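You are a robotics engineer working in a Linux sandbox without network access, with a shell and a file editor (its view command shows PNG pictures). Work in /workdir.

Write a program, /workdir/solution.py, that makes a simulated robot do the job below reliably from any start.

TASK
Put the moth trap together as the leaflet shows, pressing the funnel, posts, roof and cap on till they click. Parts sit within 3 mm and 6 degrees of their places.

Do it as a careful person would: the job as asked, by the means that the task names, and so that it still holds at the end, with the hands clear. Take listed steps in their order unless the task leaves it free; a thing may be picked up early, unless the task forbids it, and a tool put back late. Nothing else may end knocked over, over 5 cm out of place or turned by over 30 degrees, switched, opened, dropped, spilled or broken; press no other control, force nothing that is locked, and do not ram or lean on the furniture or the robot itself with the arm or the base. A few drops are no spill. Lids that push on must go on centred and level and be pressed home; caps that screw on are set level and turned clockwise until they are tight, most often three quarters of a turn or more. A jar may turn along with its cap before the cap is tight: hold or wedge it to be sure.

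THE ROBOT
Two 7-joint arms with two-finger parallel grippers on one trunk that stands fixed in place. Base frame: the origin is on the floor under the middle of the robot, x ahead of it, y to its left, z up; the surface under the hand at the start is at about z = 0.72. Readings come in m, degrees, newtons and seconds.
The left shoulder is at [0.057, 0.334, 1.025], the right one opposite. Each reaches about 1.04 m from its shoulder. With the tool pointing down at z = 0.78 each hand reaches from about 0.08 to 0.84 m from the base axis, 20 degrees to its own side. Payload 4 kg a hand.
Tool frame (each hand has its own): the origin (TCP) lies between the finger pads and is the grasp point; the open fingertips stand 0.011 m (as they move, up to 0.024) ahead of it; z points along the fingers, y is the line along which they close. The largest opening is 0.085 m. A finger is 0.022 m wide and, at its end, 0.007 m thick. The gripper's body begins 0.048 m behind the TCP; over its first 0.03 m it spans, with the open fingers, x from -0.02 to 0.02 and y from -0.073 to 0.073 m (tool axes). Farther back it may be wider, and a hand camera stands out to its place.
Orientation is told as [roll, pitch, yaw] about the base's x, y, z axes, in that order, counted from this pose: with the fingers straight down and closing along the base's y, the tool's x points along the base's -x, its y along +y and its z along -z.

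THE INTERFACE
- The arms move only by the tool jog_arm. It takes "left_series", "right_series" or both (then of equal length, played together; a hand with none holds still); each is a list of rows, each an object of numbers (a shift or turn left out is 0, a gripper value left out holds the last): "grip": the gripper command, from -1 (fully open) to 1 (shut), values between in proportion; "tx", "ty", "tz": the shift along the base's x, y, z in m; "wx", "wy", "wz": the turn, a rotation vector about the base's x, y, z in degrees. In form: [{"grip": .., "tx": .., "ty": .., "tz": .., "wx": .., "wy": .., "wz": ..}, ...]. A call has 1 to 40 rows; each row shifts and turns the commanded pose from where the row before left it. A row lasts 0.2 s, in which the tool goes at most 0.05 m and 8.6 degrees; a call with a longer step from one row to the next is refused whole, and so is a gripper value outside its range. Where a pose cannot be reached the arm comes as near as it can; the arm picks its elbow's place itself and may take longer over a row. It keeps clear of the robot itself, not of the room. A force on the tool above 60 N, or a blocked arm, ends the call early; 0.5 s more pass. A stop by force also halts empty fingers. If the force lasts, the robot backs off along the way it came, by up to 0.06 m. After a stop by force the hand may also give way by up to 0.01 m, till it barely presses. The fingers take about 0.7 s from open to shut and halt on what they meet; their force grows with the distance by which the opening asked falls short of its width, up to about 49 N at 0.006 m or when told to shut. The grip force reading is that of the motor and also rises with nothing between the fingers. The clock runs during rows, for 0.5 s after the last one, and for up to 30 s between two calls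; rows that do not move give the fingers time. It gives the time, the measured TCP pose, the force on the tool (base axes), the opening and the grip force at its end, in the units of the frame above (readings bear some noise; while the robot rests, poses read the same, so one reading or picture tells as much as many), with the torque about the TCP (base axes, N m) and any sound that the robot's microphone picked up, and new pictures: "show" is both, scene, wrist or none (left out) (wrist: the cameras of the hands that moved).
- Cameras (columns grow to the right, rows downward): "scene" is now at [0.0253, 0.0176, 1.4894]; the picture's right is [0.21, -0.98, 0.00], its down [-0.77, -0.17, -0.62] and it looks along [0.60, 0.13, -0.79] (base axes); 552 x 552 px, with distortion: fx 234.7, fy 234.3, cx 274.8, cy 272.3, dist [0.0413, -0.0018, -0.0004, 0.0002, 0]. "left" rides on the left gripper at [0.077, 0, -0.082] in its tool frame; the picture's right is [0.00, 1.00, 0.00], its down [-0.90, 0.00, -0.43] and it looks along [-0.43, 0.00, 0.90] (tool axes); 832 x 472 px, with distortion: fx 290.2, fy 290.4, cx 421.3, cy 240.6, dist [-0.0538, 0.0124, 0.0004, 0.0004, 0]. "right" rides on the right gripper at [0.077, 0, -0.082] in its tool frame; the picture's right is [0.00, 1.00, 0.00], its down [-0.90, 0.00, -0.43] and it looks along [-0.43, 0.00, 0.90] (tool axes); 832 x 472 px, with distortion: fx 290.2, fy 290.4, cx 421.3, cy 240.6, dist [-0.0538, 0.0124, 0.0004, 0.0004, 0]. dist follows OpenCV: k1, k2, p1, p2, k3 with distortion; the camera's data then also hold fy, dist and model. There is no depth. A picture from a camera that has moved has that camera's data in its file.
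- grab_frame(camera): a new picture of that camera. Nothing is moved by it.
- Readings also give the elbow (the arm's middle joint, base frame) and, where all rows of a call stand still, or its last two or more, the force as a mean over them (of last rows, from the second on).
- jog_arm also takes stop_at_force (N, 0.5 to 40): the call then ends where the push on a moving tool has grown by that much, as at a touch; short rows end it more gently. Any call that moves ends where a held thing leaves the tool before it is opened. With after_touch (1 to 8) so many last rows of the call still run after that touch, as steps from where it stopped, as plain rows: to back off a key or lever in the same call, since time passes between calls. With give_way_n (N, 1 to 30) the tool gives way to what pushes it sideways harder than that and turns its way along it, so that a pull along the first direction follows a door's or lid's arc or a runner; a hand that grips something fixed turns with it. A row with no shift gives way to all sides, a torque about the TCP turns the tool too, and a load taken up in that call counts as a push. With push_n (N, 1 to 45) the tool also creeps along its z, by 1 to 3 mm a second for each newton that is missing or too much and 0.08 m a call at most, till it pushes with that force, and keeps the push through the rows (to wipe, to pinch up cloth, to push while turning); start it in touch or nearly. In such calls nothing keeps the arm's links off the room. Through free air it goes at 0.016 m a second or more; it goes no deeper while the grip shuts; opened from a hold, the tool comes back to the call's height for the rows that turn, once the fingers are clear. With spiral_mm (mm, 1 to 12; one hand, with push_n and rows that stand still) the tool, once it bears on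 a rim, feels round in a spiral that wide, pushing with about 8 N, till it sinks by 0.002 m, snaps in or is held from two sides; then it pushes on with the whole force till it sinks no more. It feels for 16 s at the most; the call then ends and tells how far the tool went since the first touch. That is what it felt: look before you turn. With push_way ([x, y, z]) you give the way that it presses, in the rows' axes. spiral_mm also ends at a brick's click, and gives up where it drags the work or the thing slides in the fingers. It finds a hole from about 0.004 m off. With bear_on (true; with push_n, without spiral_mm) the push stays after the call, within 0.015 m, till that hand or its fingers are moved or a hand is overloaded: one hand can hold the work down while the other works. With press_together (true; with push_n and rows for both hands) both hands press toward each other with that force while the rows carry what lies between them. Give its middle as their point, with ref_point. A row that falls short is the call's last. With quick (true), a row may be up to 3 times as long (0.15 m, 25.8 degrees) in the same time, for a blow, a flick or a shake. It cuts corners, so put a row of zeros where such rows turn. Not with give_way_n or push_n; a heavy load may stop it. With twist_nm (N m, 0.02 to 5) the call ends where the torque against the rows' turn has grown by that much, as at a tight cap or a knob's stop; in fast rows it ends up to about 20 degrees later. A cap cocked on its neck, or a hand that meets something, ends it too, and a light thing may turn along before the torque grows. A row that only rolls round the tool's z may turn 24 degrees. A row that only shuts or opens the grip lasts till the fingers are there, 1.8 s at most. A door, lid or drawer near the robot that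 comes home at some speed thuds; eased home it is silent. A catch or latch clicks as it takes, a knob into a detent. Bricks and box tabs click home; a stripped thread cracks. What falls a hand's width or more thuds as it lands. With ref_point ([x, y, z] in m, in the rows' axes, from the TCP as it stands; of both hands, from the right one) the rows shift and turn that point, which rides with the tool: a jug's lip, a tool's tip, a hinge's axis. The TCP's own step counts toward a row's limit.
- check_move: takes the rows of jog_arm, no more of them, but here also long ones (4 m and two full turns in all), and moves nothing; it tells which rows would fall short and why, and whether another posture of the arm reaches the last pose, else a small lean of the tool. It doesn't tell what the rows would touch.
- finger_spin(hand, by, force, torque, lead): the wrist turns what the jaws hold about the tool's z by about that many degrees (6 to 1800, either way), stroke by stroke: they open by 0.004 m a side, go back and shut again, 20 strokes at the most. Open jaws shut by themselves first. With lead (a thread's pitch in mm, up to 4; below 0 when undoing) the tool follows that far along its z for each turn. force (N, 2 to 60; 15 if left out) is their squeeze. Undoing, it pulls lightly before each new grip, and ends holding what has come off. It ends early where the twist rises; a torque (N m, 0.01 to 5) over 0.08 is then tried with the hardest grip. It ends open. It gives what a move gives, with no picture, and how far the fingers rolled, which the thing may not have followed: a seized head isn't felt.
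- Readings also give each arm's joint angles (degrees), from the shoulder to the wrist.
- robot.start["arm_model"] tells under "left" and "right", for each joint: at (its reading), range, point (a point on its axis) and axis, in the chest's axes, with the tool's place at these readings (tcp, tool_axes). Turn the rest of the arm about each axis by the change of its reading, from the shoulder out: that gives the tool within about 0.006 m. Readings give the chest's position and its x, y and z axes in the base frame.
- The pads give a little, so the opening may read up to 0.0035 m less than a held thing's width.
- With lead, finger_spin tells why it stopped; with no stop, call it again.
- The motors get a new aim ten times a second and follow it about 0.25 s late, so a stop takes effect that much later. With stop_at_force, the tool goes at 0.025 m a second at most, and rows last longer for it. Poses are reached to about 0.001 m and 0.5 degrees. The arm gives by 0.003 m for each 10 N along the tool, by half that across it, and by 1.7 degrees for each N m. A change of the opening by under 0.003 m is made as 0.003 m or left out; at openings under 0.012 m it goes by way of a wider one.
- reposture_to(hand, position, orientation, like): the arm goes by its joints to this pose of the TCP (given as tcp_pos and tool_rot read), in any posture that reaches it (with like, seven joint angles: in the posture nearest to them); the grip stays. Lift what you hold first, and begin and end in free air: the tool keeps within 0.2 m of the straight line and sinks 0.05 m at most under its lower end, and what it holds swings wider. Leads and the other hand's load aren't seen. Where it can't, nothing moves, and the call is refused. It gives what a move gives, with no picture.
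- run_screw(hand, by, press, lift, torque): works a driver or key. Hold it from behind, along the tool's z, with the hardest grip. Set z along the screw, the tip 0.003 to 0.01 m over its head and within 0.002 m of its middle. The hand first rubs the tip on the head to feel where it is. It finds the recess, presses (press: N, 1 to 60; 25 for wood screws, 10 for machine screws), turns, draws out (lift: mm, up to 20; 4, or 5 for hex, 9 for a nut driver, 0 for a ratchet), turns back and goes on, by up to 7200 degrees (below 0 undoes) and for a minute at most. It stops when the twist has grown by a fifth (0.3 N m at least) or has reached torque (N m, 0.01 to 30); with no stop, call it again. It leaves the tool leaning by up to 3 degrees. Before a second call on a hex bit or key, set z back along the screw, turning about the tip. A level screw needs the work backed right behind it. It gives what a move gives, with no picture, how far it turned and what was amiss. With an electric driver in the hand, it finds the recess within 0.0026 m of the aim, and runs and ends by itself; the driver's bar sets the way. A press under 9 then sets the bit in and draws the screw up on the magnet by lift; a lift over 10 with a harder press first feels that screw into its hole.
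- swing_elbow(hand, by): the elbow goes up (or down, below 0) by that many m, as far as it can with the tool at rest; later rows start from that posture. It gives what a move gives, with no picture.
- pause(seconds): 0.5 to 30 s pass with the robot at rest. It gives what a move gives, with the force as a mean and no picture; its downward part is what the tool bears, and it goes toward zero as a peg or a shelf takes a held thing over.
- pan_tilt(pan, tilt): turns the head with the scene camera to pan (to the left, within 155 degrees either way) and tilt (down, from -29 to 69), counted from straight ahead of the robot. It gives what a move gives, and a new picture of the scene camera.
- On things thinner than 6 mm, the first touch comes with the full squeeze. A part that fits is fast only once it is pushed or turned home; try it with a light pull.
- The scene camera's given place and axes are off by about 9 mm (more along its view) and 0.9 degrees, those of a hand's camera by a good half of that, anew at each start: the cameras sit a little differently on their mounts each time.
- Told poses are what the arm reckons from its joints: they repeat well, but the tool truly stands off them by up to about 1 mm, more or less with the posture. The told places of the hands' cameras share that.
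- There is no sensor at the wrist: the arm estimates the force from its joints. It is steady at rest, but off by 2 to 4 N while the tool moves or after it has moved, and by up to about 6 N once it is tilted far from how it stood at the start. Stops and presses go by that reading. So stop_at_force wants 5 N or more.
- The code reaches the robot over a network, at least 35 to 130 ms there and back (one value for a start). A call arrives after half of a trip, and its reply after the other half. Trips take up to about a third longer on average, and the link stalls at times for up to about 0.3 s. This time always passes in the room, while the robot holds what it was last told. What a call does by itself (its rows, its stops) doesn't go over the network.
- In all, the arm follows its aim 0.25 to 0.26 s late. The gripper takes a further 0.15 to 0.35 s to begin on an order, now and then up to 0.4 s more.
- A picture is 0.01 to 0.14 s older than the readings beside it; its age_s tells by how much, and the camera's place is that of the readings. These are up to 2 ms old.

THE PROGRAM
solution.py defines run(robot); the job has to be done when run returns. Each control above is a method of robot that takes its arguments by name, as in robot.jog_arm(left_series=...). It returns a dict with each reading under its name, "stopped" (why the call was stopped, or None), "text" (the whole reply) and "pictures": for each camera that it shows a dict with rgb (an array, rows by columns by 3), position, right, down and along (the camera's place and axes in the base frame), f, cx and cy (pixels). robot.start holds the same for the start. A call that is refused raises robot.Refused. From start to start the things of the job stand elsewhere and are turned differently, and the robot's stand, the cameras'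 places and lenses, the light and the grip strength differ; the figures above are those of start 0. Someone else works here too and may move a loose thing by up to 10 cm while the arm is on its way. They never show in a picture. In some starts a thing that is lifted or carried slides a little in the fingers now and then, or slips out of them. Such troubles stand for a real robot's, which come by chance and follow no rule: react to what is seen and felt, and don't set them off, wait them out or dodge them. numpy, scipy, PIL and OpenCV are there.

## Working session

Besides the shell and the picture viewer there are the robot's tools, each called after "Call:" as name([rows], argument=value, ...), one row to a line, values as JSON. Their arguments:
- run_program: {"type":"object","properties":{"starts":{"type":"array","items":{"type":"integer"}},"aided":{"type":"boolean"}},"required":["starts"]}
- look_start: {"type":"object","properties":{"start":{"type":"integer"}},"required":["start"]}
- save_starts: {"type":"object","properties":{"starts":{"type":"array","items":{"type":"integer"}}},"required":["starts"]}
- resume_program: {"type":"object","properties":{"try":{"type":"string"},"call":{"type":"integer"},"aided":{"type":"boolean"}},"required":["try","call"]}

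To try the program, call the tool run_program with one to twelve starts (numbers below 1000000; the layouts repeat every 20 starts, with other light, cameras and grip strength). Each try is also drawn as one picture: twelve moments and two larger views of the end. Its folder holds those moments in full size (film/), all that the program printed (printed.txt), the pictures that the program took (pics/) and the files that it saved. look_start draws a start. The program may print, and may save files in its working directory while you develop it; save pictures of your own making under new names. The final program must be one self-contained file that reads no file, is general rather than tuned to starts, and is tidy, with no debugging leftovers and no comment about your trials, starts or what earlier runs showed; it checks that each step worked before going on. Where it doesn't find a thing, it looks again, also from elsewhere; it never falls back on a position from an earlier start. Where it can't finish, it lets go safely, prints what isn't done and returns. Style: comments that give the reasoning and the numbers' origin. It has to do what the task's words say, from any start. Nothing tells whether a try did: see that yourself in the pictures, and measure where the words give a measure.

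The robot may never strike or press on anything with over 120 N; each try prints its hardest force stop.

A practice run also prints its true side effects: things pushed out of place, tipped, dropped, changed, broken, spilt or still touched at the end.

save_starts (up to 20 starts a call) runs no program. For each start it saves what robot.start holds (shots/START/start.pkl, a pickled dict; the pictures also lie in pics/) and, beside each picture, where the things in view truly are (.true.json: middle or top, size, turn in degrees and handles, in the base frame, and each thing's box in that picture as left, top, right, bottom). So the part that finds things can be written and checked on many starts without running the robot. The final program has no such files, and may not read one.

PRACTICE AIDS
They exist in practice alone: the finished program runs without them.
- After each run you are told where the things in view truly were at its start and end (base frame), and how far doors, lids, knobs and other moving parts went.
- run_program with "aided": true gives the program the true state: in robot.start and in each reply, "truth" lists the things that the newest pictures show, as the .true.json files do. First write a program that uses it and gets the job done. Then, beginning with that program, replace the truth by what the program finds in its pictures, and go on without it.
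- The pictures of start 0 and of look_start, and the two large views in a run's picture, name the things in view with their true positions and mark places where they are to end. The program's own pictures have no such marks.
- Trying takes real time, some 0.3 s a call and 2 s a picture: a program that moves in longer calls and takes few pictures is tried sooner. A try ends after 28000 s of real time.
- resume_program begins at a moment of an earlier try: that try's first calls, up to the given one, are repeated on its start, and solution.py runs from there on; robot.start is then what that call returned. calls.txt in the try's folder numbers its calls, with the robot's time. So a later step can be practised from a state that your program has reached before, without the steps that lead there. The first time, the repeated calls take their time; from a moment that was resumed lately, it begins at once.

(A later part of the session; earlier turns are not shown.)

View /workdir/pics/all_scene.png

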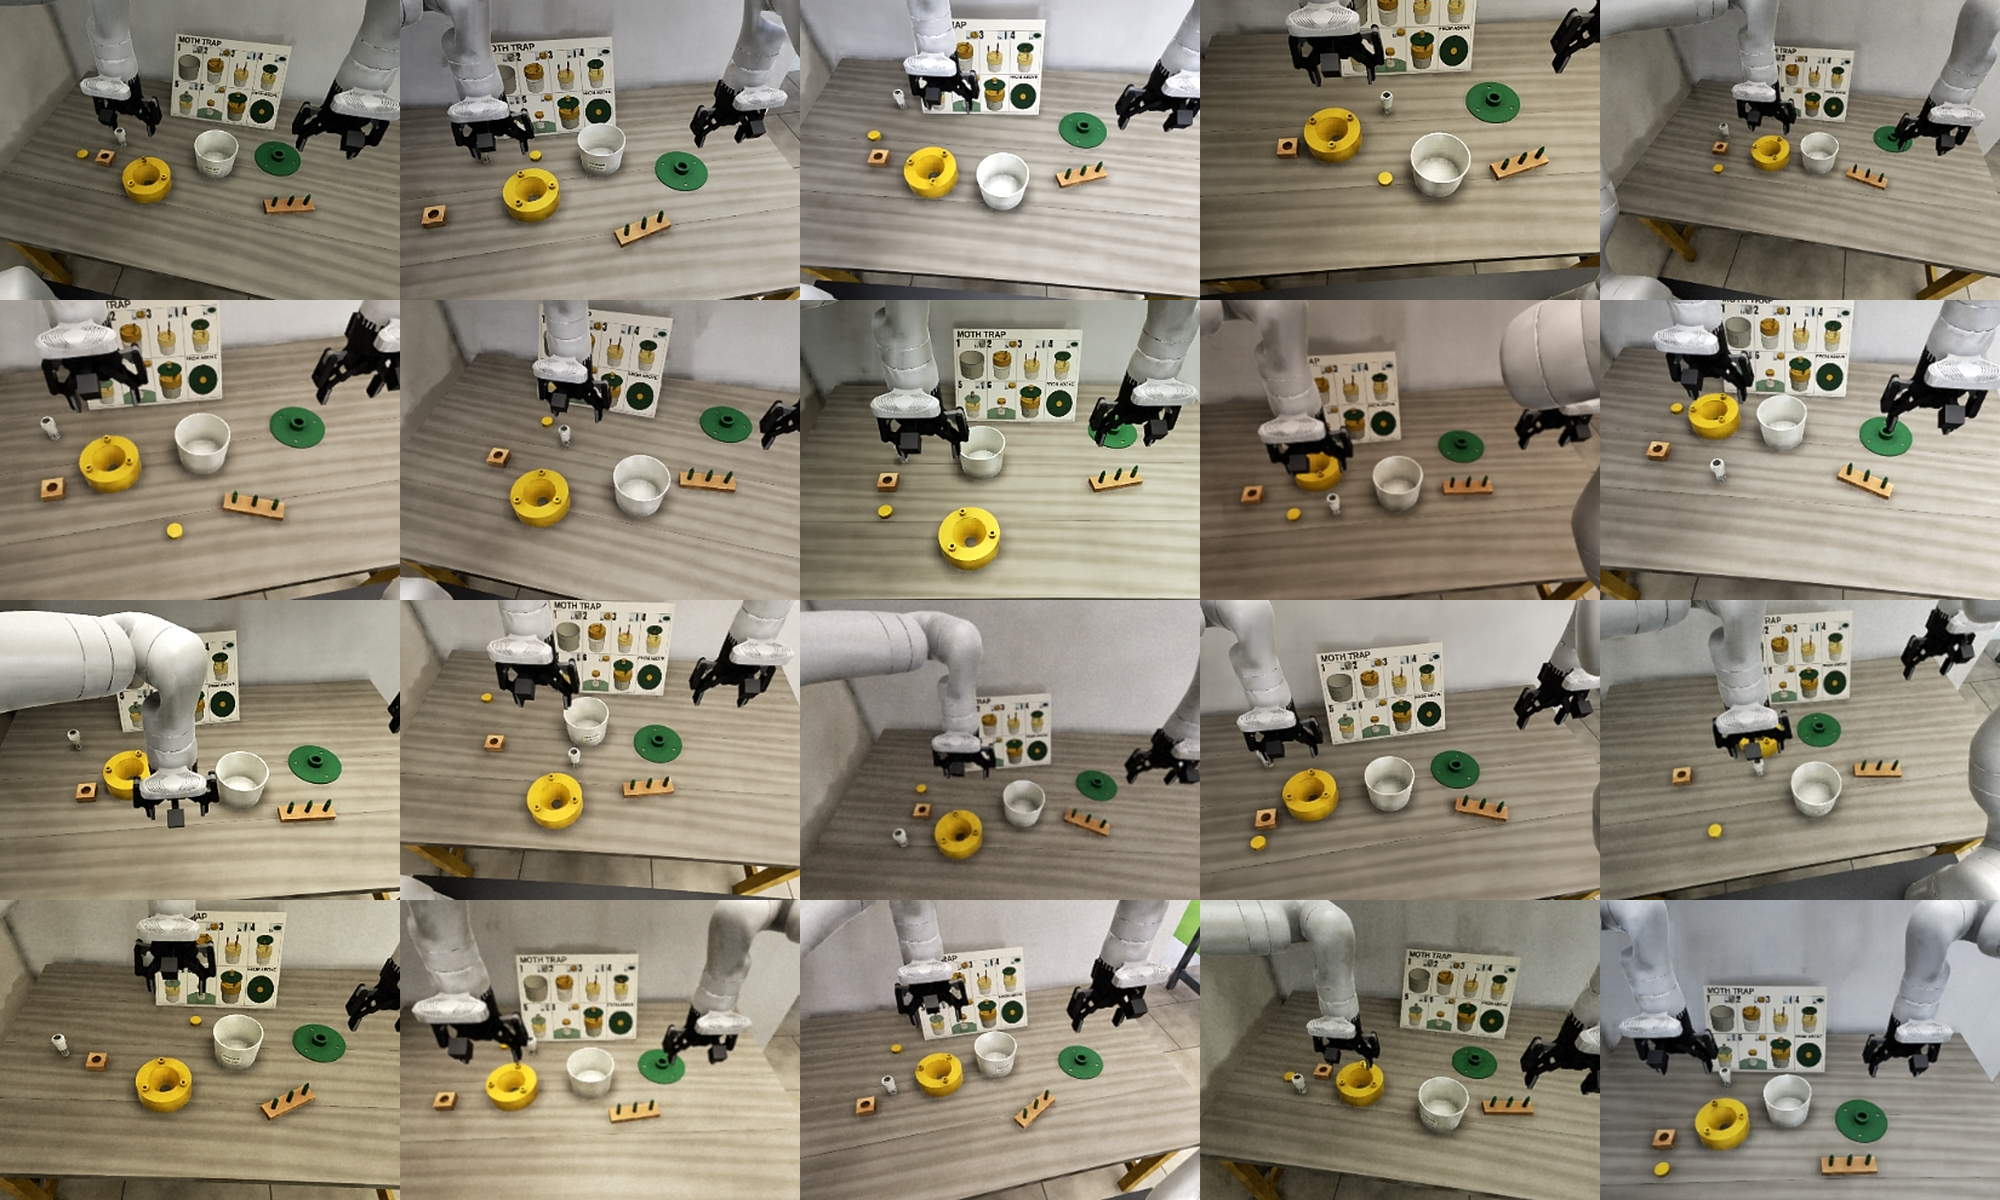

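```bash
cd /workdir; grep -n leaflet tab.txt; grep == tab.txt; cat > solution.py <<'E'
import numpy as np
from scipy.spatial.transform import Rotation as Rot
R0=np.diag([-1.,1.,-1.])
def rot(rpy): return Rot.from_euler('xyz',rpy,degrees=True).as_matrix()
class Arm:
    def __init__(s,robot,side):
        s.r=robot; s.side=side; s.last=robot.start
    @property
    def p(s): return np.array(s.last[s.side+'_tcp_pos'])
    @property
    def R(s): return rot(s.last[s.side+'_tool_rot'])
    def go(s,p,rpy=(0,0,0),show='none',grip=None,**kw):
        d=np.array(p)-s.p
        w=Rot.from_matrix(rot(rpy)@s.R.T).as_rotvec(degrees=True)
        n=int(max(1,np.ceil(np.linalg.norm(d)/0.04),np.ceil(np.linalg.norm(w)/8)))
        row=dict(zip(['tx','ty','tz','wx','wy','wz'],map(float,np.r_[d,w]/n)))
        if grip is not None: row['grip']=grip
        s.last=s.r.jog_arm(**{s.side+'_series':[row]*n+[{}]*2},show=show,**kw)
        print(s.last['text'])
        return s.last
def run(robot):
    L=Arm(robot,'left');R=Arm(robot,'right')
    R.go([0.4,-0.4,1.09])
    L.go([0.6,0.13,1.05],(0,-40,0),show='wrist')
    L.go([0.74,0.13,0.98],(0,-40,0),show='wrist')
    L.go([0.78,0.23,0.98],(0,-40,0),show='wrist')
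    L.go([0.78,0.05,0.98],(0,-40,0),show='wrist')
    L.go([0.78,0.23,0.90],(0,-40,0),show='wrist')
    L.go([0.78,0.05,0.90],(0,-40,0),show='wrist')
    L.go([0.6,0.13,1.0],(0,0,0),show='wrist')
    L.go([0.523,0.3,0.85],(0,0,0),show='wrist')
    L.go([0.60,0.3,0.85],(0,0,0),show='wrist')
    L.go([0.678,0.452,0.82],(0,0,0),show='wrist')
    L.go([0.59,0.568,0.78],(0,0,0),show='wrist')
    L.go([0.59,0.45,0.90],(0,0,0))
    L.go([0.66,0.1,0.90],(0,0,0),show='wrist')
    L.go([0.5,0.35,1.0],(0,0,0))
    R.go([0.536,-0.159,0.83],show='wrist')
    R.go([0.742,-0.116,0.80],show='wrist')
    R.go([0.79,-0.116,0.80],show='wrist')
E
```

```text
26:    leaflet [0.867, 0.137, 0.853] [0.42, 0.193, 0.265] -86.0 0 [0.72, 0.985]
== 0 [0.4664, 0.2796, 1.0319] [0.4375, -0.1418, 1.0926] [12.2, 51.9] [0.0253 0.0176 1.4894] [0.0, 0.0001, 1.0247] 290.2 (472, 832, 3)
== 1 [0.5343, 0.0986, 1.0053] [0.5029, -0.3748, 0.9945] [-9.8, 49.0] [ 0.0291 -0.0147  1.4936] [-0.0, -0.0, 1.0248] 290.2 (472, 832, 3)
== 2 [0.5184, 0.1627, 1.0029] [0.4721, -0.2703, 1.0233] [4.4, 56.2] [0.0217 0.006  1.4833] [-0.0, -0.0, 1.0248] 290.2 (472, 832, 3)
== 3 [0.4539, 0.0731, 1.064] [0.4254, -0.3379, 1.0917] [-3.3, 59.6] [ 0.0175 -0.0043  1.4789] [-0.0, -0.0001, 1.0248] 290.2 (472, 832, 3)
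== 4 [0.5104, 0.1855, 1.0489] [0.5028, -0.2071, 1.0441] [10.4, 51.7] [0.026  0.0151 1.4897] [0.0, -0.0, 1.0249] 290.2 (472, 832, 3)
== 5 [0.4552, 0.067, 1.0899] [0.4174, -0.3484, 1.0699] [-10.3, 56.1] [ 0.0207 -0.014   1.4834] [0.0001, -0.0002, 1.0248] 290.2 (472, 832, 3)
== 6 [0.5039, 0.2026, 1.003] [0.4941, -0.2274, 1.009] [12.4, 53.0] [0.024  0.0176 1.4877] [0.0001, 0.0, 1.0248] 290.2 (472, 832, 3)
== 7 [0.4423, 0.1263, 1.0695] [0.4859, -0.2441, 1.0541] [-0.4, 49.6] [ 2.9600e-02 -6.0000e-04  1.4927e+00] [0.0, -0.0, 1.0247] 290.2 (472, 832, 3)
== 8 [0.4465, 0.1067, 1.045] [0.5117, -0.3908, 1.0002] [-5.1, 49.7] [ 0.0292 -0.0075  1.4925] [-0.0, -0.0001, 1.0248] 290.2 (472, 832, 3)
== 9 [0.4984, 0.2164, 1.0495] [0.4326, -0.1547, 1.0688] [4.5, 54.5] [0.0238 0.0063 1.4857] [0.0001, -0.0, 1.0248] 290.2 (472, 832, 3)
== 10 [0.3759, 0.0091, 0.993] [0.5105, -0.4903, 1.0451] [-4.9, 48.6] [ 0.0304 -0.0074  1.4942] [-0.0001, 0.0001, 1.0249] 290.2 (472, 832, 3)
== 11 [0.4388, 0.1396, 1.0741] [0.4934, -0.228, 1.0493] [3.1, 56.9] [0.0209 0.0042 1.4824] [0.0001, -0.0002, 1.0248] 290.2 (472, 832, 3)
== 12 [0.4522, 0.0833, 1.0394] [0.4588, -0.3801, 1.0293] [0.7, 46.3] [3.3000e-02 1.1000e-03 1.4977e+00] [-0.0001, 0.0, 1.0249] 290.2 (472, 832, 3)
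== 13 [0.5242, 0.1424, 1.0013] [0.5033, -0.4286, 1.0313] [-10.5, 50.7] [ 0.0271 -0.0154  1.491 ] [-0.0, 0.0002, 1.0249] 290.2 (472, 832, 3)
== 14 [0.3762, 0.0169, 1.0301] [0.5281, -0.4135, 1.0519] [-9.8, 57.1] [ 0.0197 -0.0131  1.4821] [-0.0001, 0.0, 1.0248] 290.2 (472, 832, 3)
== 15 [0.54, 0.0614, 1.0909] [0.5234, -0.3458, 1.0174] [2.2, 53.4] [0.0253 0.0031 1.4872] [0.0, 0.0001, 1.0247] 290.2 (472, 832, 3)
== 16 [0.4283, 0.1679, 1.0901] [0.485, -0.2453, 1.0071] [-3.1, 49.0] [ 0.0302 -0.0046  1.4936] [0.0001, 0.0002, 1.0247] 290.2 (472, 832, 3)
== 17 [0.5436, 0.0047, 1.0803] [0.4315, -0.3308, 1.0986] [-13.5, 50.7] [ 0.0261 -0.0197  1.4911] [-0.0, 0.0, 1.0247] 290.2 (472, 832, 3)
== 18 [0.5034, 0.204, 0.9934] [0.4077, -0.2123, 1.0943] [8.6, 47.1] [0.0313 0.0131 1.4965] [0.0003, -0.0, 1.025] 290.2 (472, 832, 3)
== 19 [0.4943, 0.2259, 1.0664] [0.4978, -0.2183, 1.0463] [-0.5, 45.0] [ 3.4400e-02 -8.0000e-04  1.4998e+00] [0.0001, -0.0001, 1.0247] 290.2 (472, 832, 3)
```

Call:
run_program(starts=[0], aided=true)

```text
start 0: the program ran to its end; ended at 38 s after 18 calls; force stops 0; side effects: none; picture: runs/003_start0/film.png
truly, at the start (base frame, m): trap bucket middle [0.66, 0.1, 0.77], turned -90.0 degrees; lure cage middle [0.678, 0.452, 0.756], turned -112.0 degrees; trap funnel middle [0.523, 0.3, 0.754], turned -62.0 degrees; trap post middle [0.522, -0.111, 0.758], turned -73.0 degrees; trap post middle [0.536, -0.159, 0.758], turned -73.0 degrees; trap post middle [0.55, -0.207, 0.758], turned -73.0 degrees; trap roof middle [0.742, -0.116, 0.733], turned 173.0 degrees; cage cap middle [0.59, 0.568, 0.728], turned 16.0 degrees; post rack middle [0.536, -0.159, 0.73], turned -73.0 degrees; cage stand middle [0.59, 0.48, 0.733], turned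 -90.0 degrees
truly, at the end (base frame, m): trap bucket middle [0.66, 0.1, 0.77], turned -90.0 degrees; lure cage middle [0.678, 0.452, 0.756], turned -112.0 degrees; trap funnel middle [0.426, 0.311, 0.754], turned -61.0 degrees; trap post middle [0.522, -0.111, 0.758], turned -73.0 degrees; trap post middle [0.536, -0.159, 0.758], turned -73.0 degrees; trap post middle [0.55, -0.207, 0.758], turned -73.0 degrees; trap roof middle [0.742, -0.116, 0.733], turned 173.0 degrees; cage cap middle [0.59, 0.568, 0.728], turned 16.0 degrees; post rack middle [0.536, -0.159, 0.73], turned -73.0 degrees; cage stand middle [0.59, 0.48, 0.733], turned -90.0 degrees; leaflet middle [0.977, 0.118, 0.853], turned -89.0 degrees
-0.2, -0.07, -0.17]
left_finger_gap: 0.0853
left_grasp_force: 0.1
left_joint angles: [-42.2, 34.8, -65.8, 88.7, 32.0, 77.6, 153.0]
left_elbow: [0.2281, 0.4949, 1.3739]
right_tcp_pos: [0.5355, -0.1586, 0.8298]
right_tool_rot: [0.0, 0.0, 0.0]
right_wrist_force: [0.3, 1.6, -0.2]
right_mean force: [0.19, 2.18, -0.35]
right_moment: [-0.29, -0.06, 0.04]
right_finger_gap: 0.0853
right_grasp_force: 0.1
right_joint angles: [-6.5, 49.4, -46.3, 90.4, 40.3, 58.0, 128.1]
right_elbow: [0.3741, -0.373, 1.3019]
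right joints allow a turn about the tool's z of: [360.0, -60.0]
chest position: [0.0, 0.0001, 1.0247]
chest axes: [[1.0, 0.0, 0.0], [0.0, 1.0, 0.0], [0.0, 0.0, 1.0]]
head pan, tilt: [12.2, 51.9]
clock: 36.8
left_tcp_pos: [0.4998, 0.3501, 0.9998]
left_tool_rot: [-0.1, 0.1, 0.2]
left_wrist_force: [0.8, 1.1, -0.8]
left_mean force: [0.74, 1.09, -0.95]
left_moment: [-0.15, -0.14, -0.17]
left_finger_gap: 0.0853
left_grasp_force: 0.0
left_joint angles: [-42.2, 34.8, -65.8, 88.7, 32.0, 77.6, 153.0]
left_elbow: [0.2281, 0.4949, 1.3739]
right_tcp_pos: [0.7423, -0.1158, 0.7999]
right_tool_rot: [0.0, 0.0, 0.0]
right_wrist_force: [0.0, 1.3, 0.2]
right_mean force: [0.05, 1.36, 0.39]
right_moment: [0.02, -0.01, -0.01]
right_finger_gap: 0.0853
right_grasp_force: 0.1
right_joint angles: [11.2, 76.7, -41.7, 22.5, 40.5, 86.3, 154.0]
right_elbow: [0.4621, -0.258, 1.1259]
right joints allow a turn about the tool's z of: [340.0, -20.0]
chest position: [0.0, 0.0001, 1.0247]
chest axes: [[1.0, 0.0, 0.0], [0.0, 1.0, 0.0], [0.0, 0.0, 1.0]]
head pan, tilt: [12.2, 51.9]
clock: 37.9
left_tcp_pos: [0.4997, 0.3501, 0.9998]
left_tool_rot: [-0.1, 0.1, 0.2]
left_wrist_force: [0.8, 1.1, -0.9]
left_moment: [-0.18, -0.17, -0.19]
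left_finger_gap: 0.0853
left_grasp_force: 0.1
left_joint angles: [-42.2, 34.8, -65.8, 88.7, 32.0, 77.6, 153.0]
left_elbow: [0.2281, 0.4949, 1.3739]
right_tcp_pos: [0.7595, -0.1166, 0.8006]
right_tool_rot: [0.1, -0.2, 0.0]
right_wrist_force: [0.1, 1.8, 1.7]
right_moment: [-0.28, 0.05, 0.06]
right_finger_gap: 0.0853
right_grasp_force: 0.1
right_joint angles: [16.7, 83.5, -40.8, 1.3, 40.7, 95.2, 162.4]
right_elbow: [0.4621, -0.2171, 1.0761]
right hand out of reach, approached as far as the arm can: row 1 (row 1: joint 4 at its end (1 is at the shoulder); short by 0.007 m and 0.0 degrees)
right joints allow a turn about the tool's z of: [330.0, -10.0]
chest position: [0.0, 0.0001, 1.0247]
chest axes: [[1.0, 0.0, 0.0], [0.0, 1.0, 0.0], [0.0, 0.0, 1.0]]
head pan, tilt: [12.2, 51.9]
```

```bash
cd /workdir; ls runs/003_start0 runs/003_start0/pics; cat runs/003_start0/calls.txt | cut -c1-200; grep -n -E "reach|short|stopp" runs/003_start0/printed.txt
```

```text
runs/003_start0:
calls.txt
film
film.png
pics
printed.txt
solution.py

runs/003_start0/pics:
000_left.json
000_left.png
000_right.json
000_right.png
000_scene.json
000_scene.png
002_left.json
002_left.png
003_left.json
003_left.png
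005_left.json
005_left.png
006_left.json
006_left.png
007_left.json
007_left.png
009_left.json
009_left.png
010_left.json
010_left.png
011_left.json
011_left.png
013_left.json
013_left.png
014_left.json
014_left.png
015_left.json
015_left.png
018_left.json
018_left.png
021_right.json
021_right.png
022_right.json
022_right.png
024_right.json
024_right.png
1 2.8 s jog_arm
2 5.0 s jog_arm
3 6.8 s jog_arm
4 8.4 s jog_arm
5 10.4 s jog_arm
6 12.4 s jog_arm
7 14.4 s jog_arm
8 16.6 s jog_arm
9 18.9 s jog_arm
10 20.3 s jog_arm
11 22.3 s jog_arm
12 24.1 s jog_arm
13 26.1 s jog_arm
14 28.9 s jog_arm
15 31.4 s jog_arm
16 34.4 s jog_arm
17 36.8 s jog_arm
18 37.9 s jog_arm
409:right hand out of reach, approached as far as the arm can: row 1 (row 1: joint 4 at its end (1 is at the shoulder); short by 0.007 m and 0.0 degrees)
```

View /workdir/runs/003_start0/film.png

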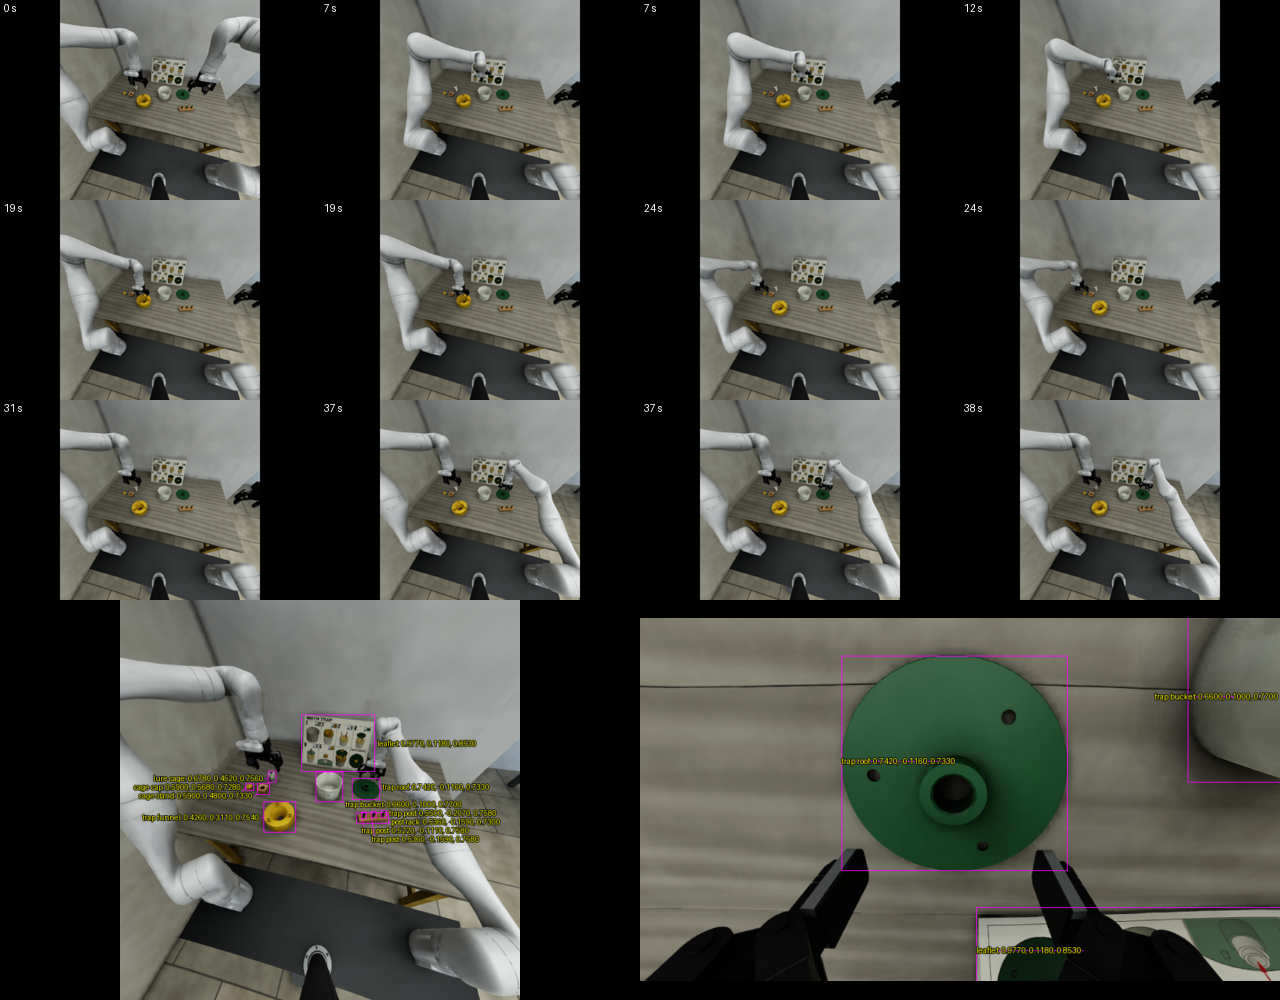

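```bash
cd /workdir; python3 -c "
from PIL import Image
for n in ['003','005','006','007','009']:
    im=Image.open(f'runs/003_start0/pics/{n}_left.png').rotate(180).resize((1664,944),Image.LANCZOS).save(f'pics/leaf{n}.png')
"
```

```text
(no output)
```

View /workdir/pics/leaf003.png

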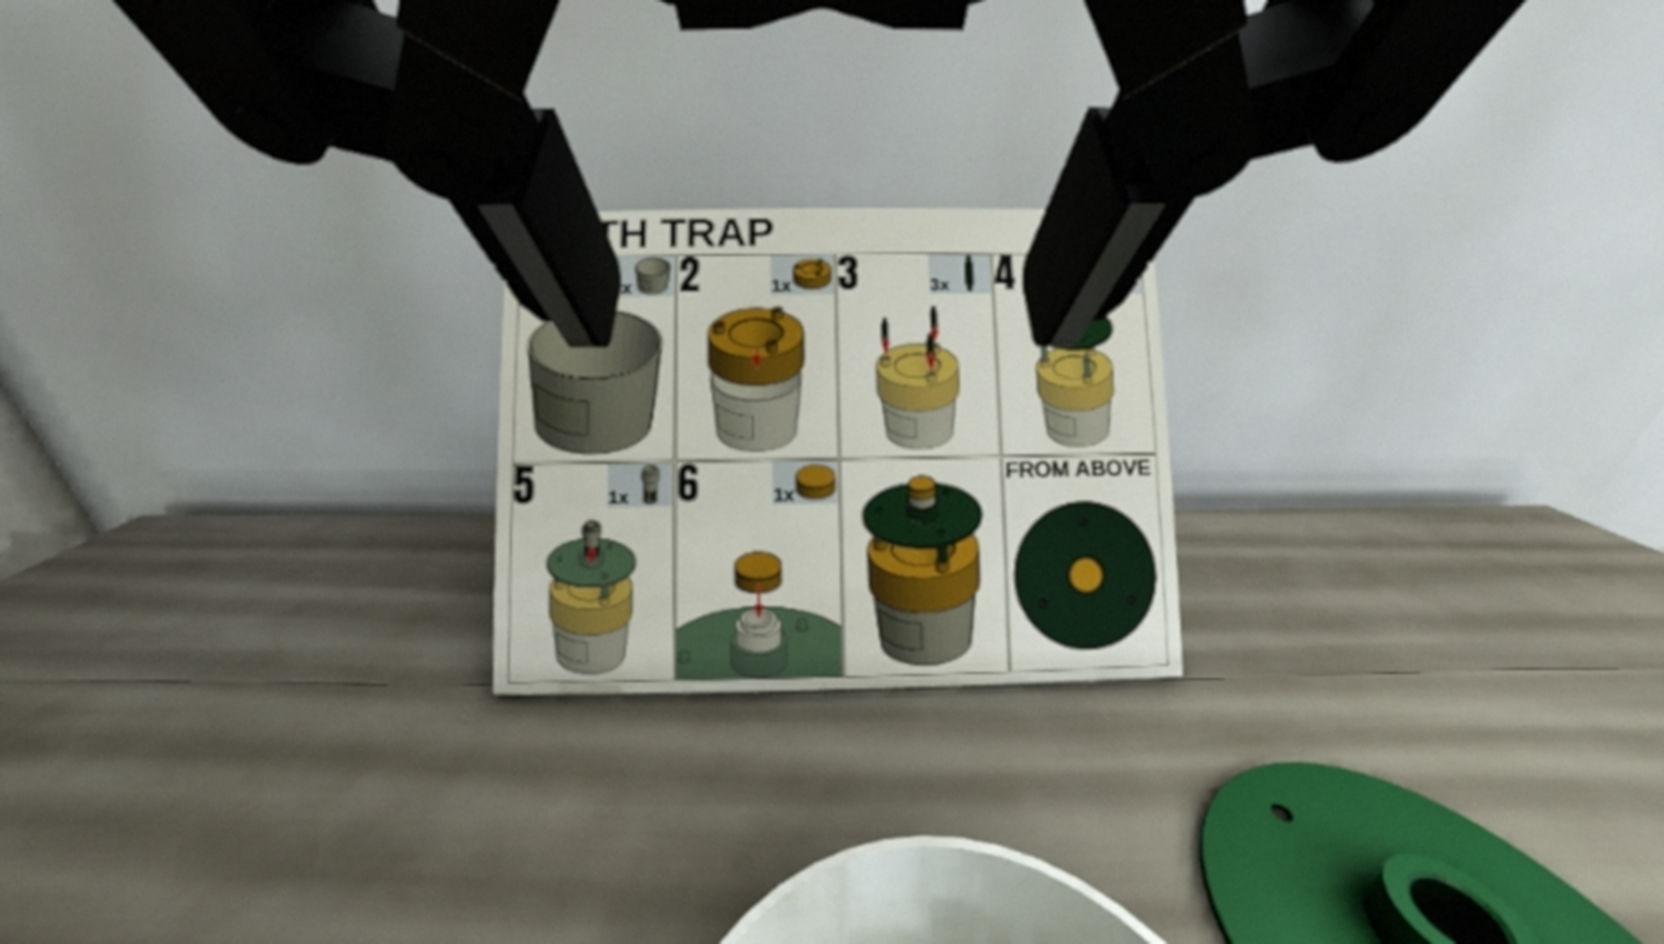

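View /workdir/pics/leaf007.png

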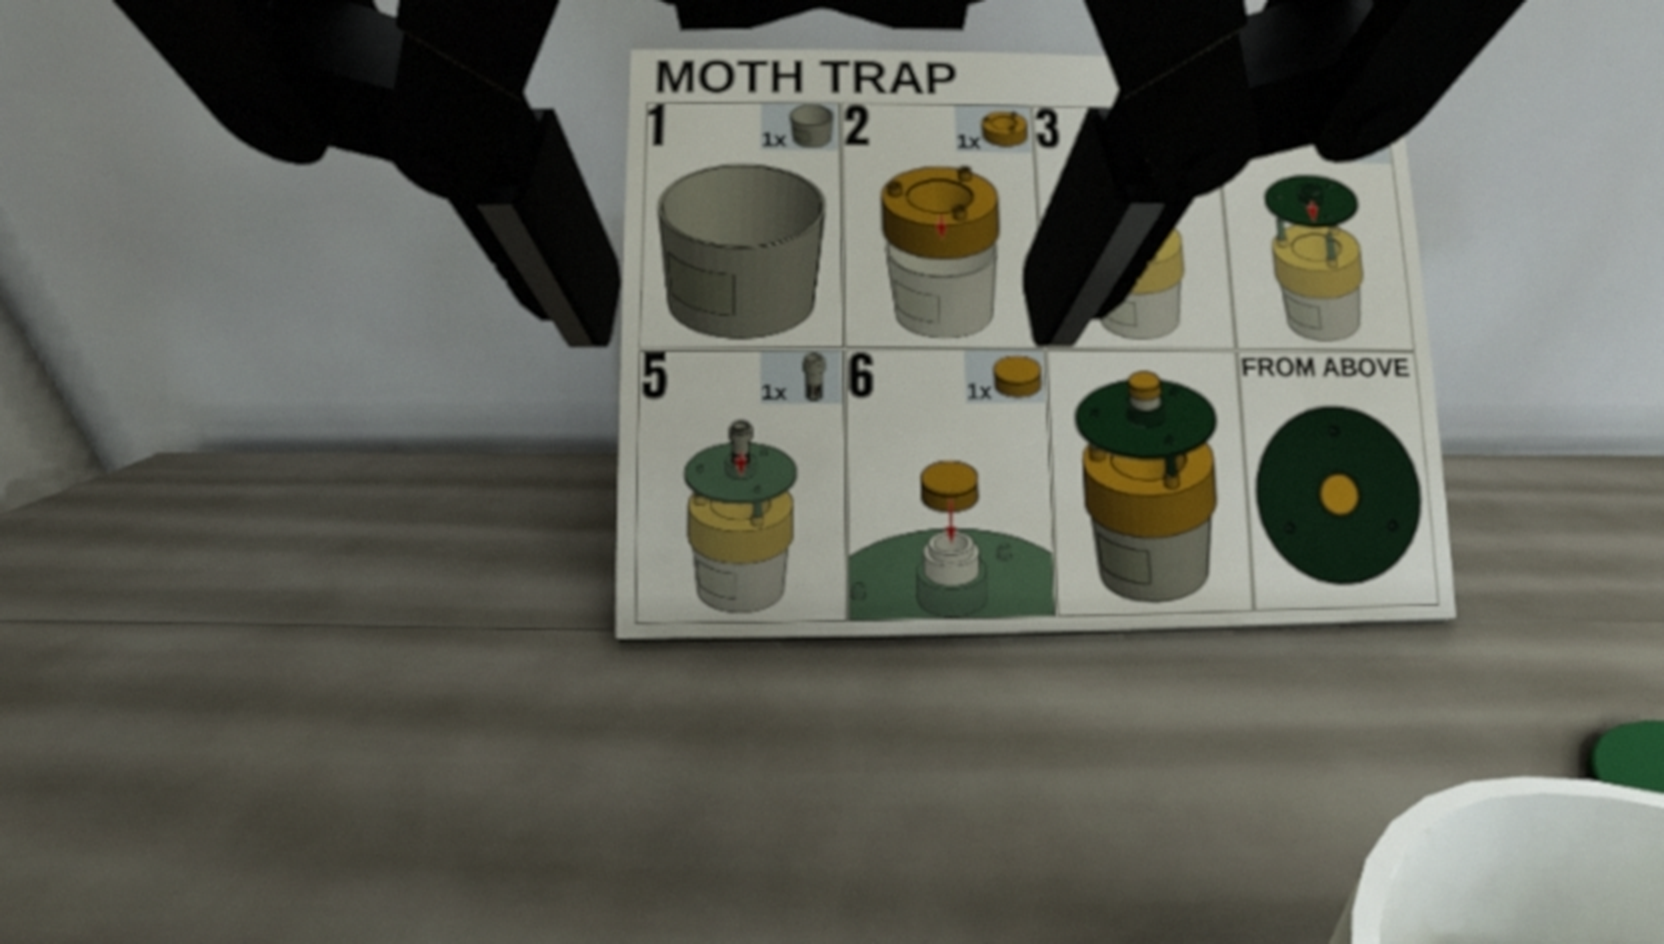

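```bash
cd /workdir; python3 -c "
from PIL import Image
W=Image.new('RGB',(1664,472*4))
for i,n in enumerate(['011_left','013_left','014_left','015_left','018_left','021_right','022_right','010_left']):
    W.paste(Image.open(f'runs/003_start0/pics/{n}.png'),(i%2*832,i//2*472))
W.save('pics/m.png')
"
```

```text
(no output)
```

View /workdir/pics/m.png

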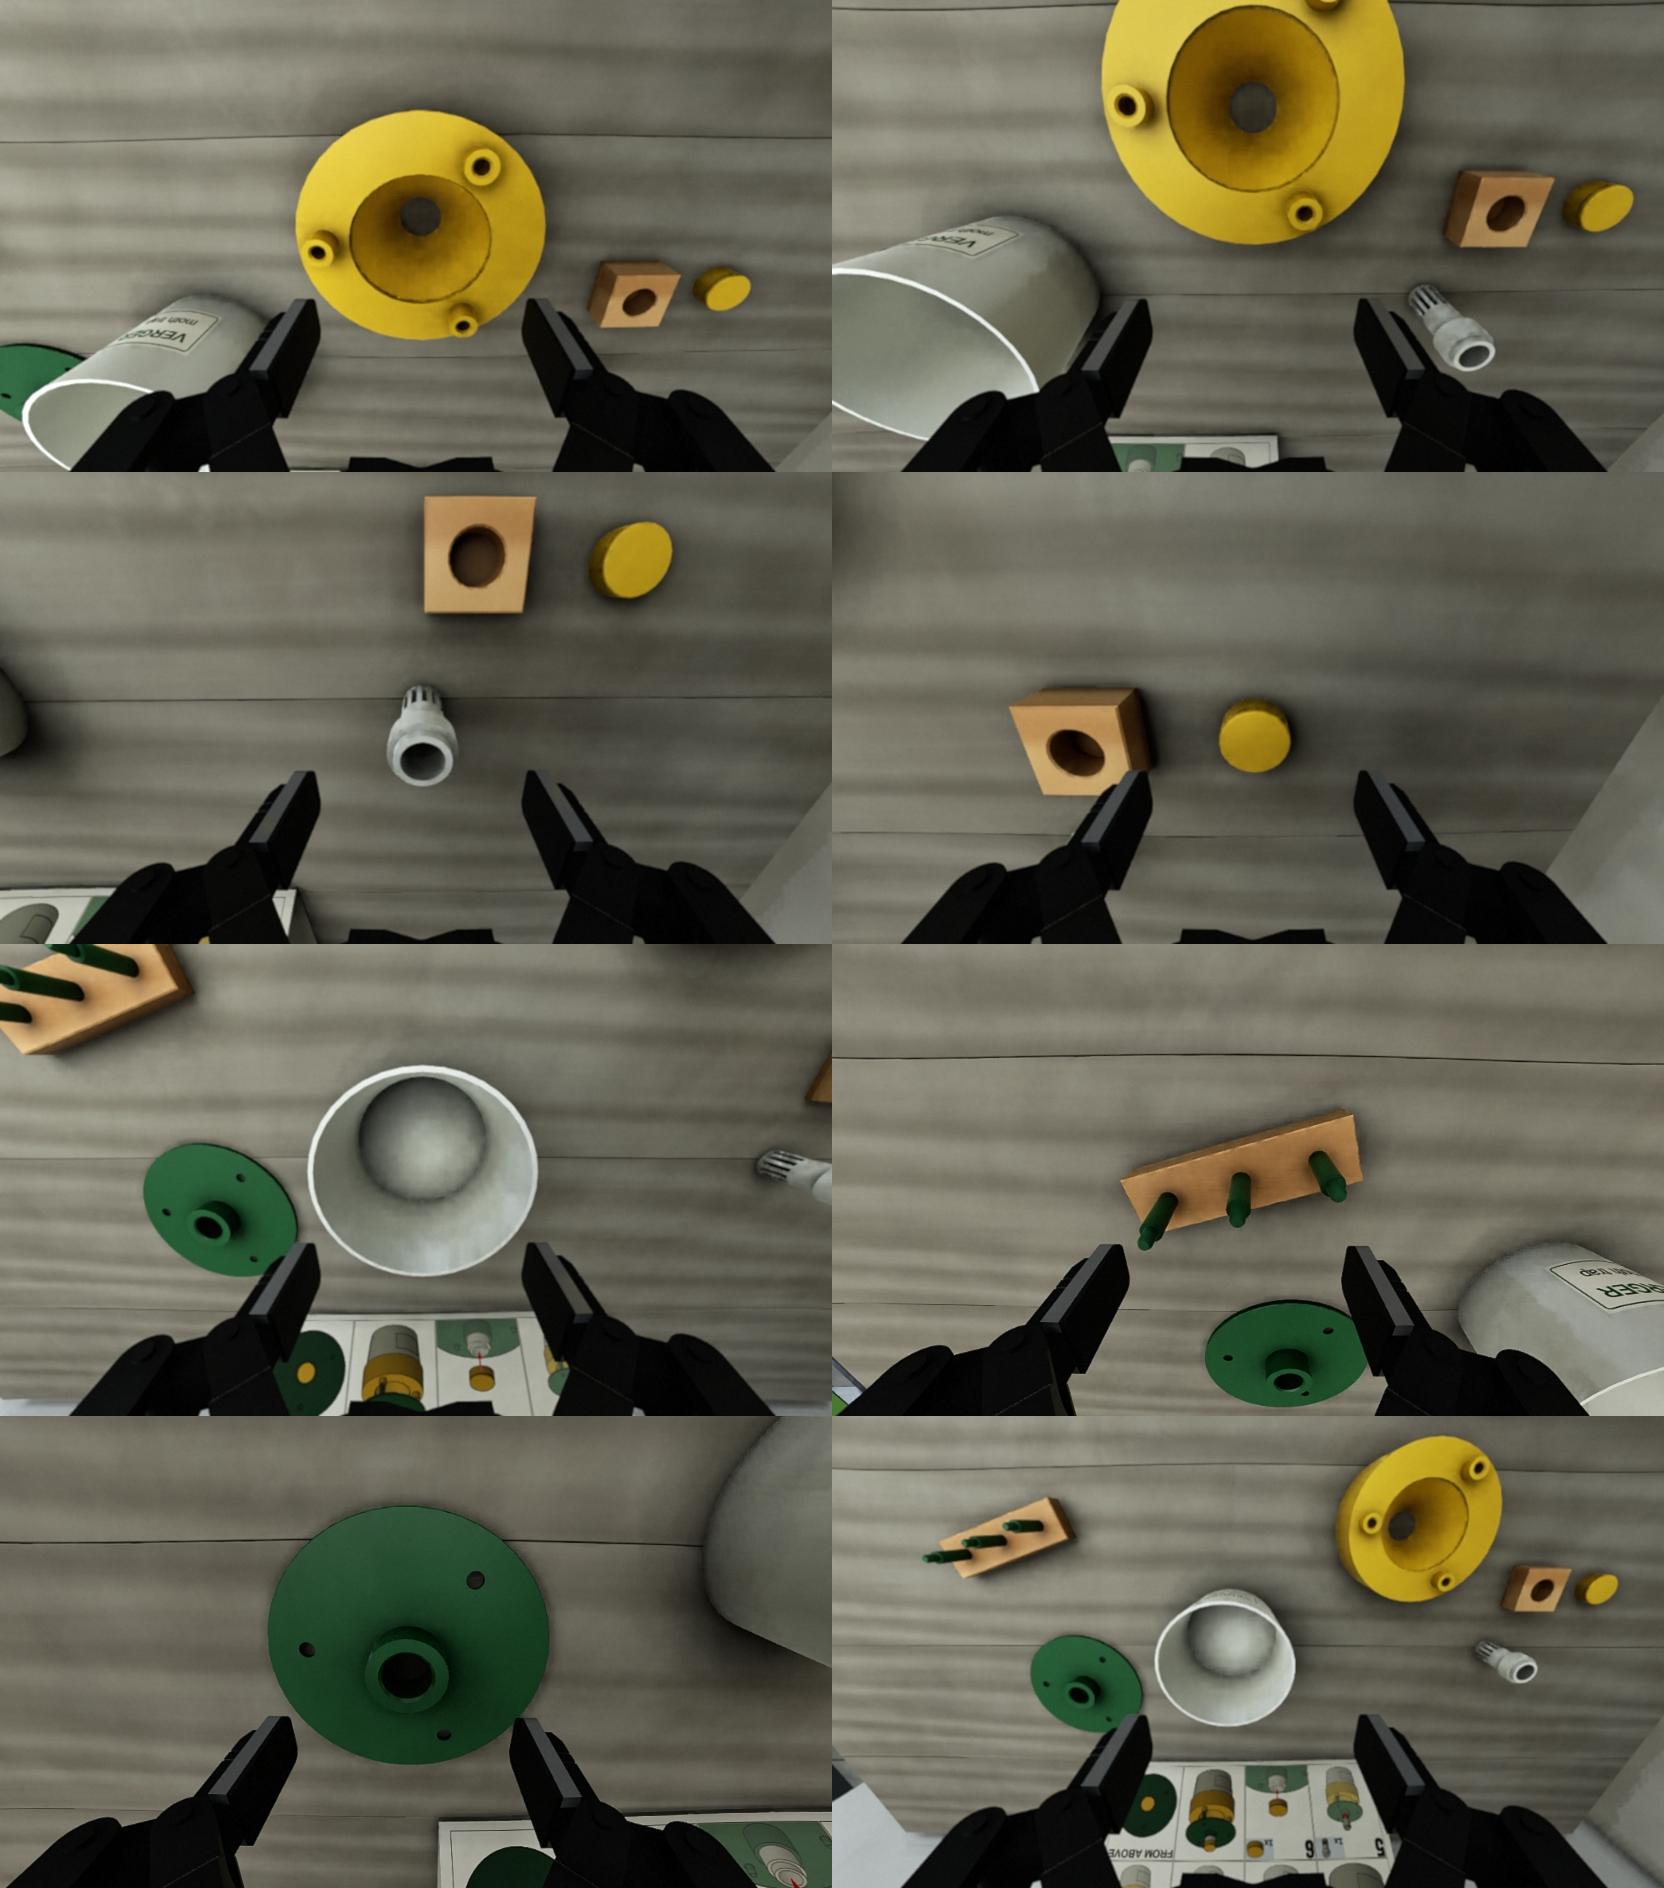

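```bash
mkdir -p /workdir/dev; cd /workdir; cat > dev/xlib.py <<'E'
import numpy as np, pickle
from scipy.spatial.transform import Rotation as Rot
R0=np.diag([-1.,1.,-1.])
def rot(rpy): return Rot.from_euler('xyz',rpy,degrees=True).as_matrix()
def ori(yaw=0,tilt=0): return Rot.from_euler('z',yaw,degrees=True).as_matrix()@Rot.from_euler('y',-tilt,degrees=True).as_matrix()
LOG=[]
KNOWN=('clock','chest','head','left_tcp','left_tool','left_wrist','left_mom','left_fing','left_grasp','left_joint','left_elbow','right_tcp','right_tool','right_wrist','right_mom','right_fing','right_grasp','right_joint','right_elbow','left_mean','right_mean','left joints allow','right joints allow')
def extra(r): return ' | '.join(l for l in r['text'].split('\n') if not l.startswith(KNOWN))
class Arm:
    def __init__(s,robot,side):
        s.r=robot; s.side=side; s.last=robot.start
    @property
    def p(s): return np.array(s.last[s.side+'_tcp_pos'])
    @property
    def R(s): return rot(s.last[s.side+'_tool_rot'])
    def say(s,tag=''):
        r=s.last;h=s.side
        print(tag,h[0],r['clock'],r[h+'_tcp_pos'],r[h+'_tool_rot'],'F',r.get(h+'_mean force',r[h+'_wrist_force']),'M',r[h+'_moment'],'gap',r[h+'_finger_gap'],r[h+'_grasp_force'],'STOP '+str(r['stopped']) if r['stopped'] else '',extra(r))
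        if r.get('pictures'): LOG.append((tag,h,{k:v for k,v in r.items()}))
    def rows(s,rows,tag='',**kw):
        s.last=s.r.jog_arm(**{s.side+'_series':rows},**kw); s.say(tag); return s.last
    def go(s,p,R=None,show='none',grip=None,step=0.04,tag='',rest=2,**kw):
        if R is None: R=s.R
        d=np.array(p)-s.p
        w=Rot.from_matrix(R@s.R.T).as_rotvec(degrees=True)
        n=int(max(1,np.ceil(np.linalg.norm(d)/step),np.ceil(np.linalg.norm(w)/8)))
        row=dict(zip(['tx','ty','tz','wx','wy','wz'],map(float,np.r_[d,w]/n)))
        if grip is not None: row['grip']=grip
        return s.rows([row]*n+[{}]*rest,tag,show=show,**kw)
    def by(s,d,**kw): return s.go(s.p+np.array(d),**kw)
    def grip(s,gap,**kw): return s.rows([{'grip':float(np.clip(1-2*gap/0.085,-1,1))}],'grip',**kw)
    def cam(s,pos,R,**kw):
        return s.go(np.array(pos)-R@R0@np.array([0.077,0,-0.082]),R,show='wrist',**kw)
def save(): pickle.dump(LOG,open('log.pkl','wb'))
def thing(r,name): return [t for t in r['truth'] if t['name']==name]
E
cat > dev/e2.py <<'E'
def run(robot):
    L=Arm(robot,'left');R=Arm(robot,'right')
    print(robot.start['truth'][0])
    # small steps
    for i in range(4): R.rows([{'tx':0.0003},{},{}],'small')
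    for i in range(4): R.rows([{'tx':-0.0003},{},{}],'small')
    for i in range(2): R.rows([{},{},{}],'none')
    R.go([0.40,-0.16,0.95],ori(0,50))
    R.cam([0.42,-0.159,0.79],ori(0,55),tag='post')
    R.go([0.5,-0.16,0.92],ori(0,30))
    R.cam([0.45,-0.159,0.84],ori(0,20),tag='post')
    R.go([0.536,-0.159,0.86],ori(0,0),show='wrist',tag='post')
    R.go([0.536,-0.159,0.86],ori(60,0),show='wrist',tag='post')
    R.go([0.536,-0.159,0.86],ori(120,0),show='wrist',tag='post')
    R.go([0.6,-0.159,0.9],ori(30,30))
    R.cam([0.64,-0.2,0.785],ori(35,55),tag='roof')
    R.go([0.70,-0.116,0.88],ori(30,20),show='wrist',tag='roof')
    R.go([0.72,-0.116,0.80],ori(0,0),show='wrist',tag='roof')
    R.go([0.72,-0.116,0.80],ori(60,0),show='wrist',tag='roof')
    R.go([0.72,-0.116,0.80],ori(120,0),show='wrist',tag='roof')
    R.go([0.45,-0.3,1.0],ori(0,0))
    L.go([0.40,0.3,0.95],ori(0,50))
    L.cam([0.33,0.3,0.80],ori(0,62),tag='funnel')
    L.go([0.523,0.3,0.9],ori(0,0),show='wrist',tag='funnel')
    L.go([0.523,0.3,0.84],ori(60,0),show='wrist',tag='funnel')
    L.go([0.523,0.3,0.84],ori(120,0),show='wrist',tag='funnel')
    L.go([0.6,0.45,0.93],ori(0,40))
    L.cam([0.575,0.452,0.80],ori(0,55),tag='cage')
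    L.go([0.6,0.55,0.88],ori(0,40))
    L.cam([0.50,0.568,0.78],ori(0,50),tag='cap')
    L.go([0.6,0.3,0.98],ori(0,20))
    # is the bucket loose
    L.go([0.66,0.17,0.86],ori(0,0),grip=0.0,show='wrist',tag='bucket')
    L.go([0.66,0.169,0.81],ori(0,0),stop_at_force=8)
    L.grip(0)
    L.by([0,0,0.01],show='both')
    L.by([-0.1,-0.1,0.0],show='both')
    L.by([0,0,-0.02],stop_at_force=6)
    L.grip(0.03)
    L.by([0,0,0.15],show='both')
    save()
E
cat dev/xlib.py dev/e2.py > solution.py
```

```text
(no output)
```

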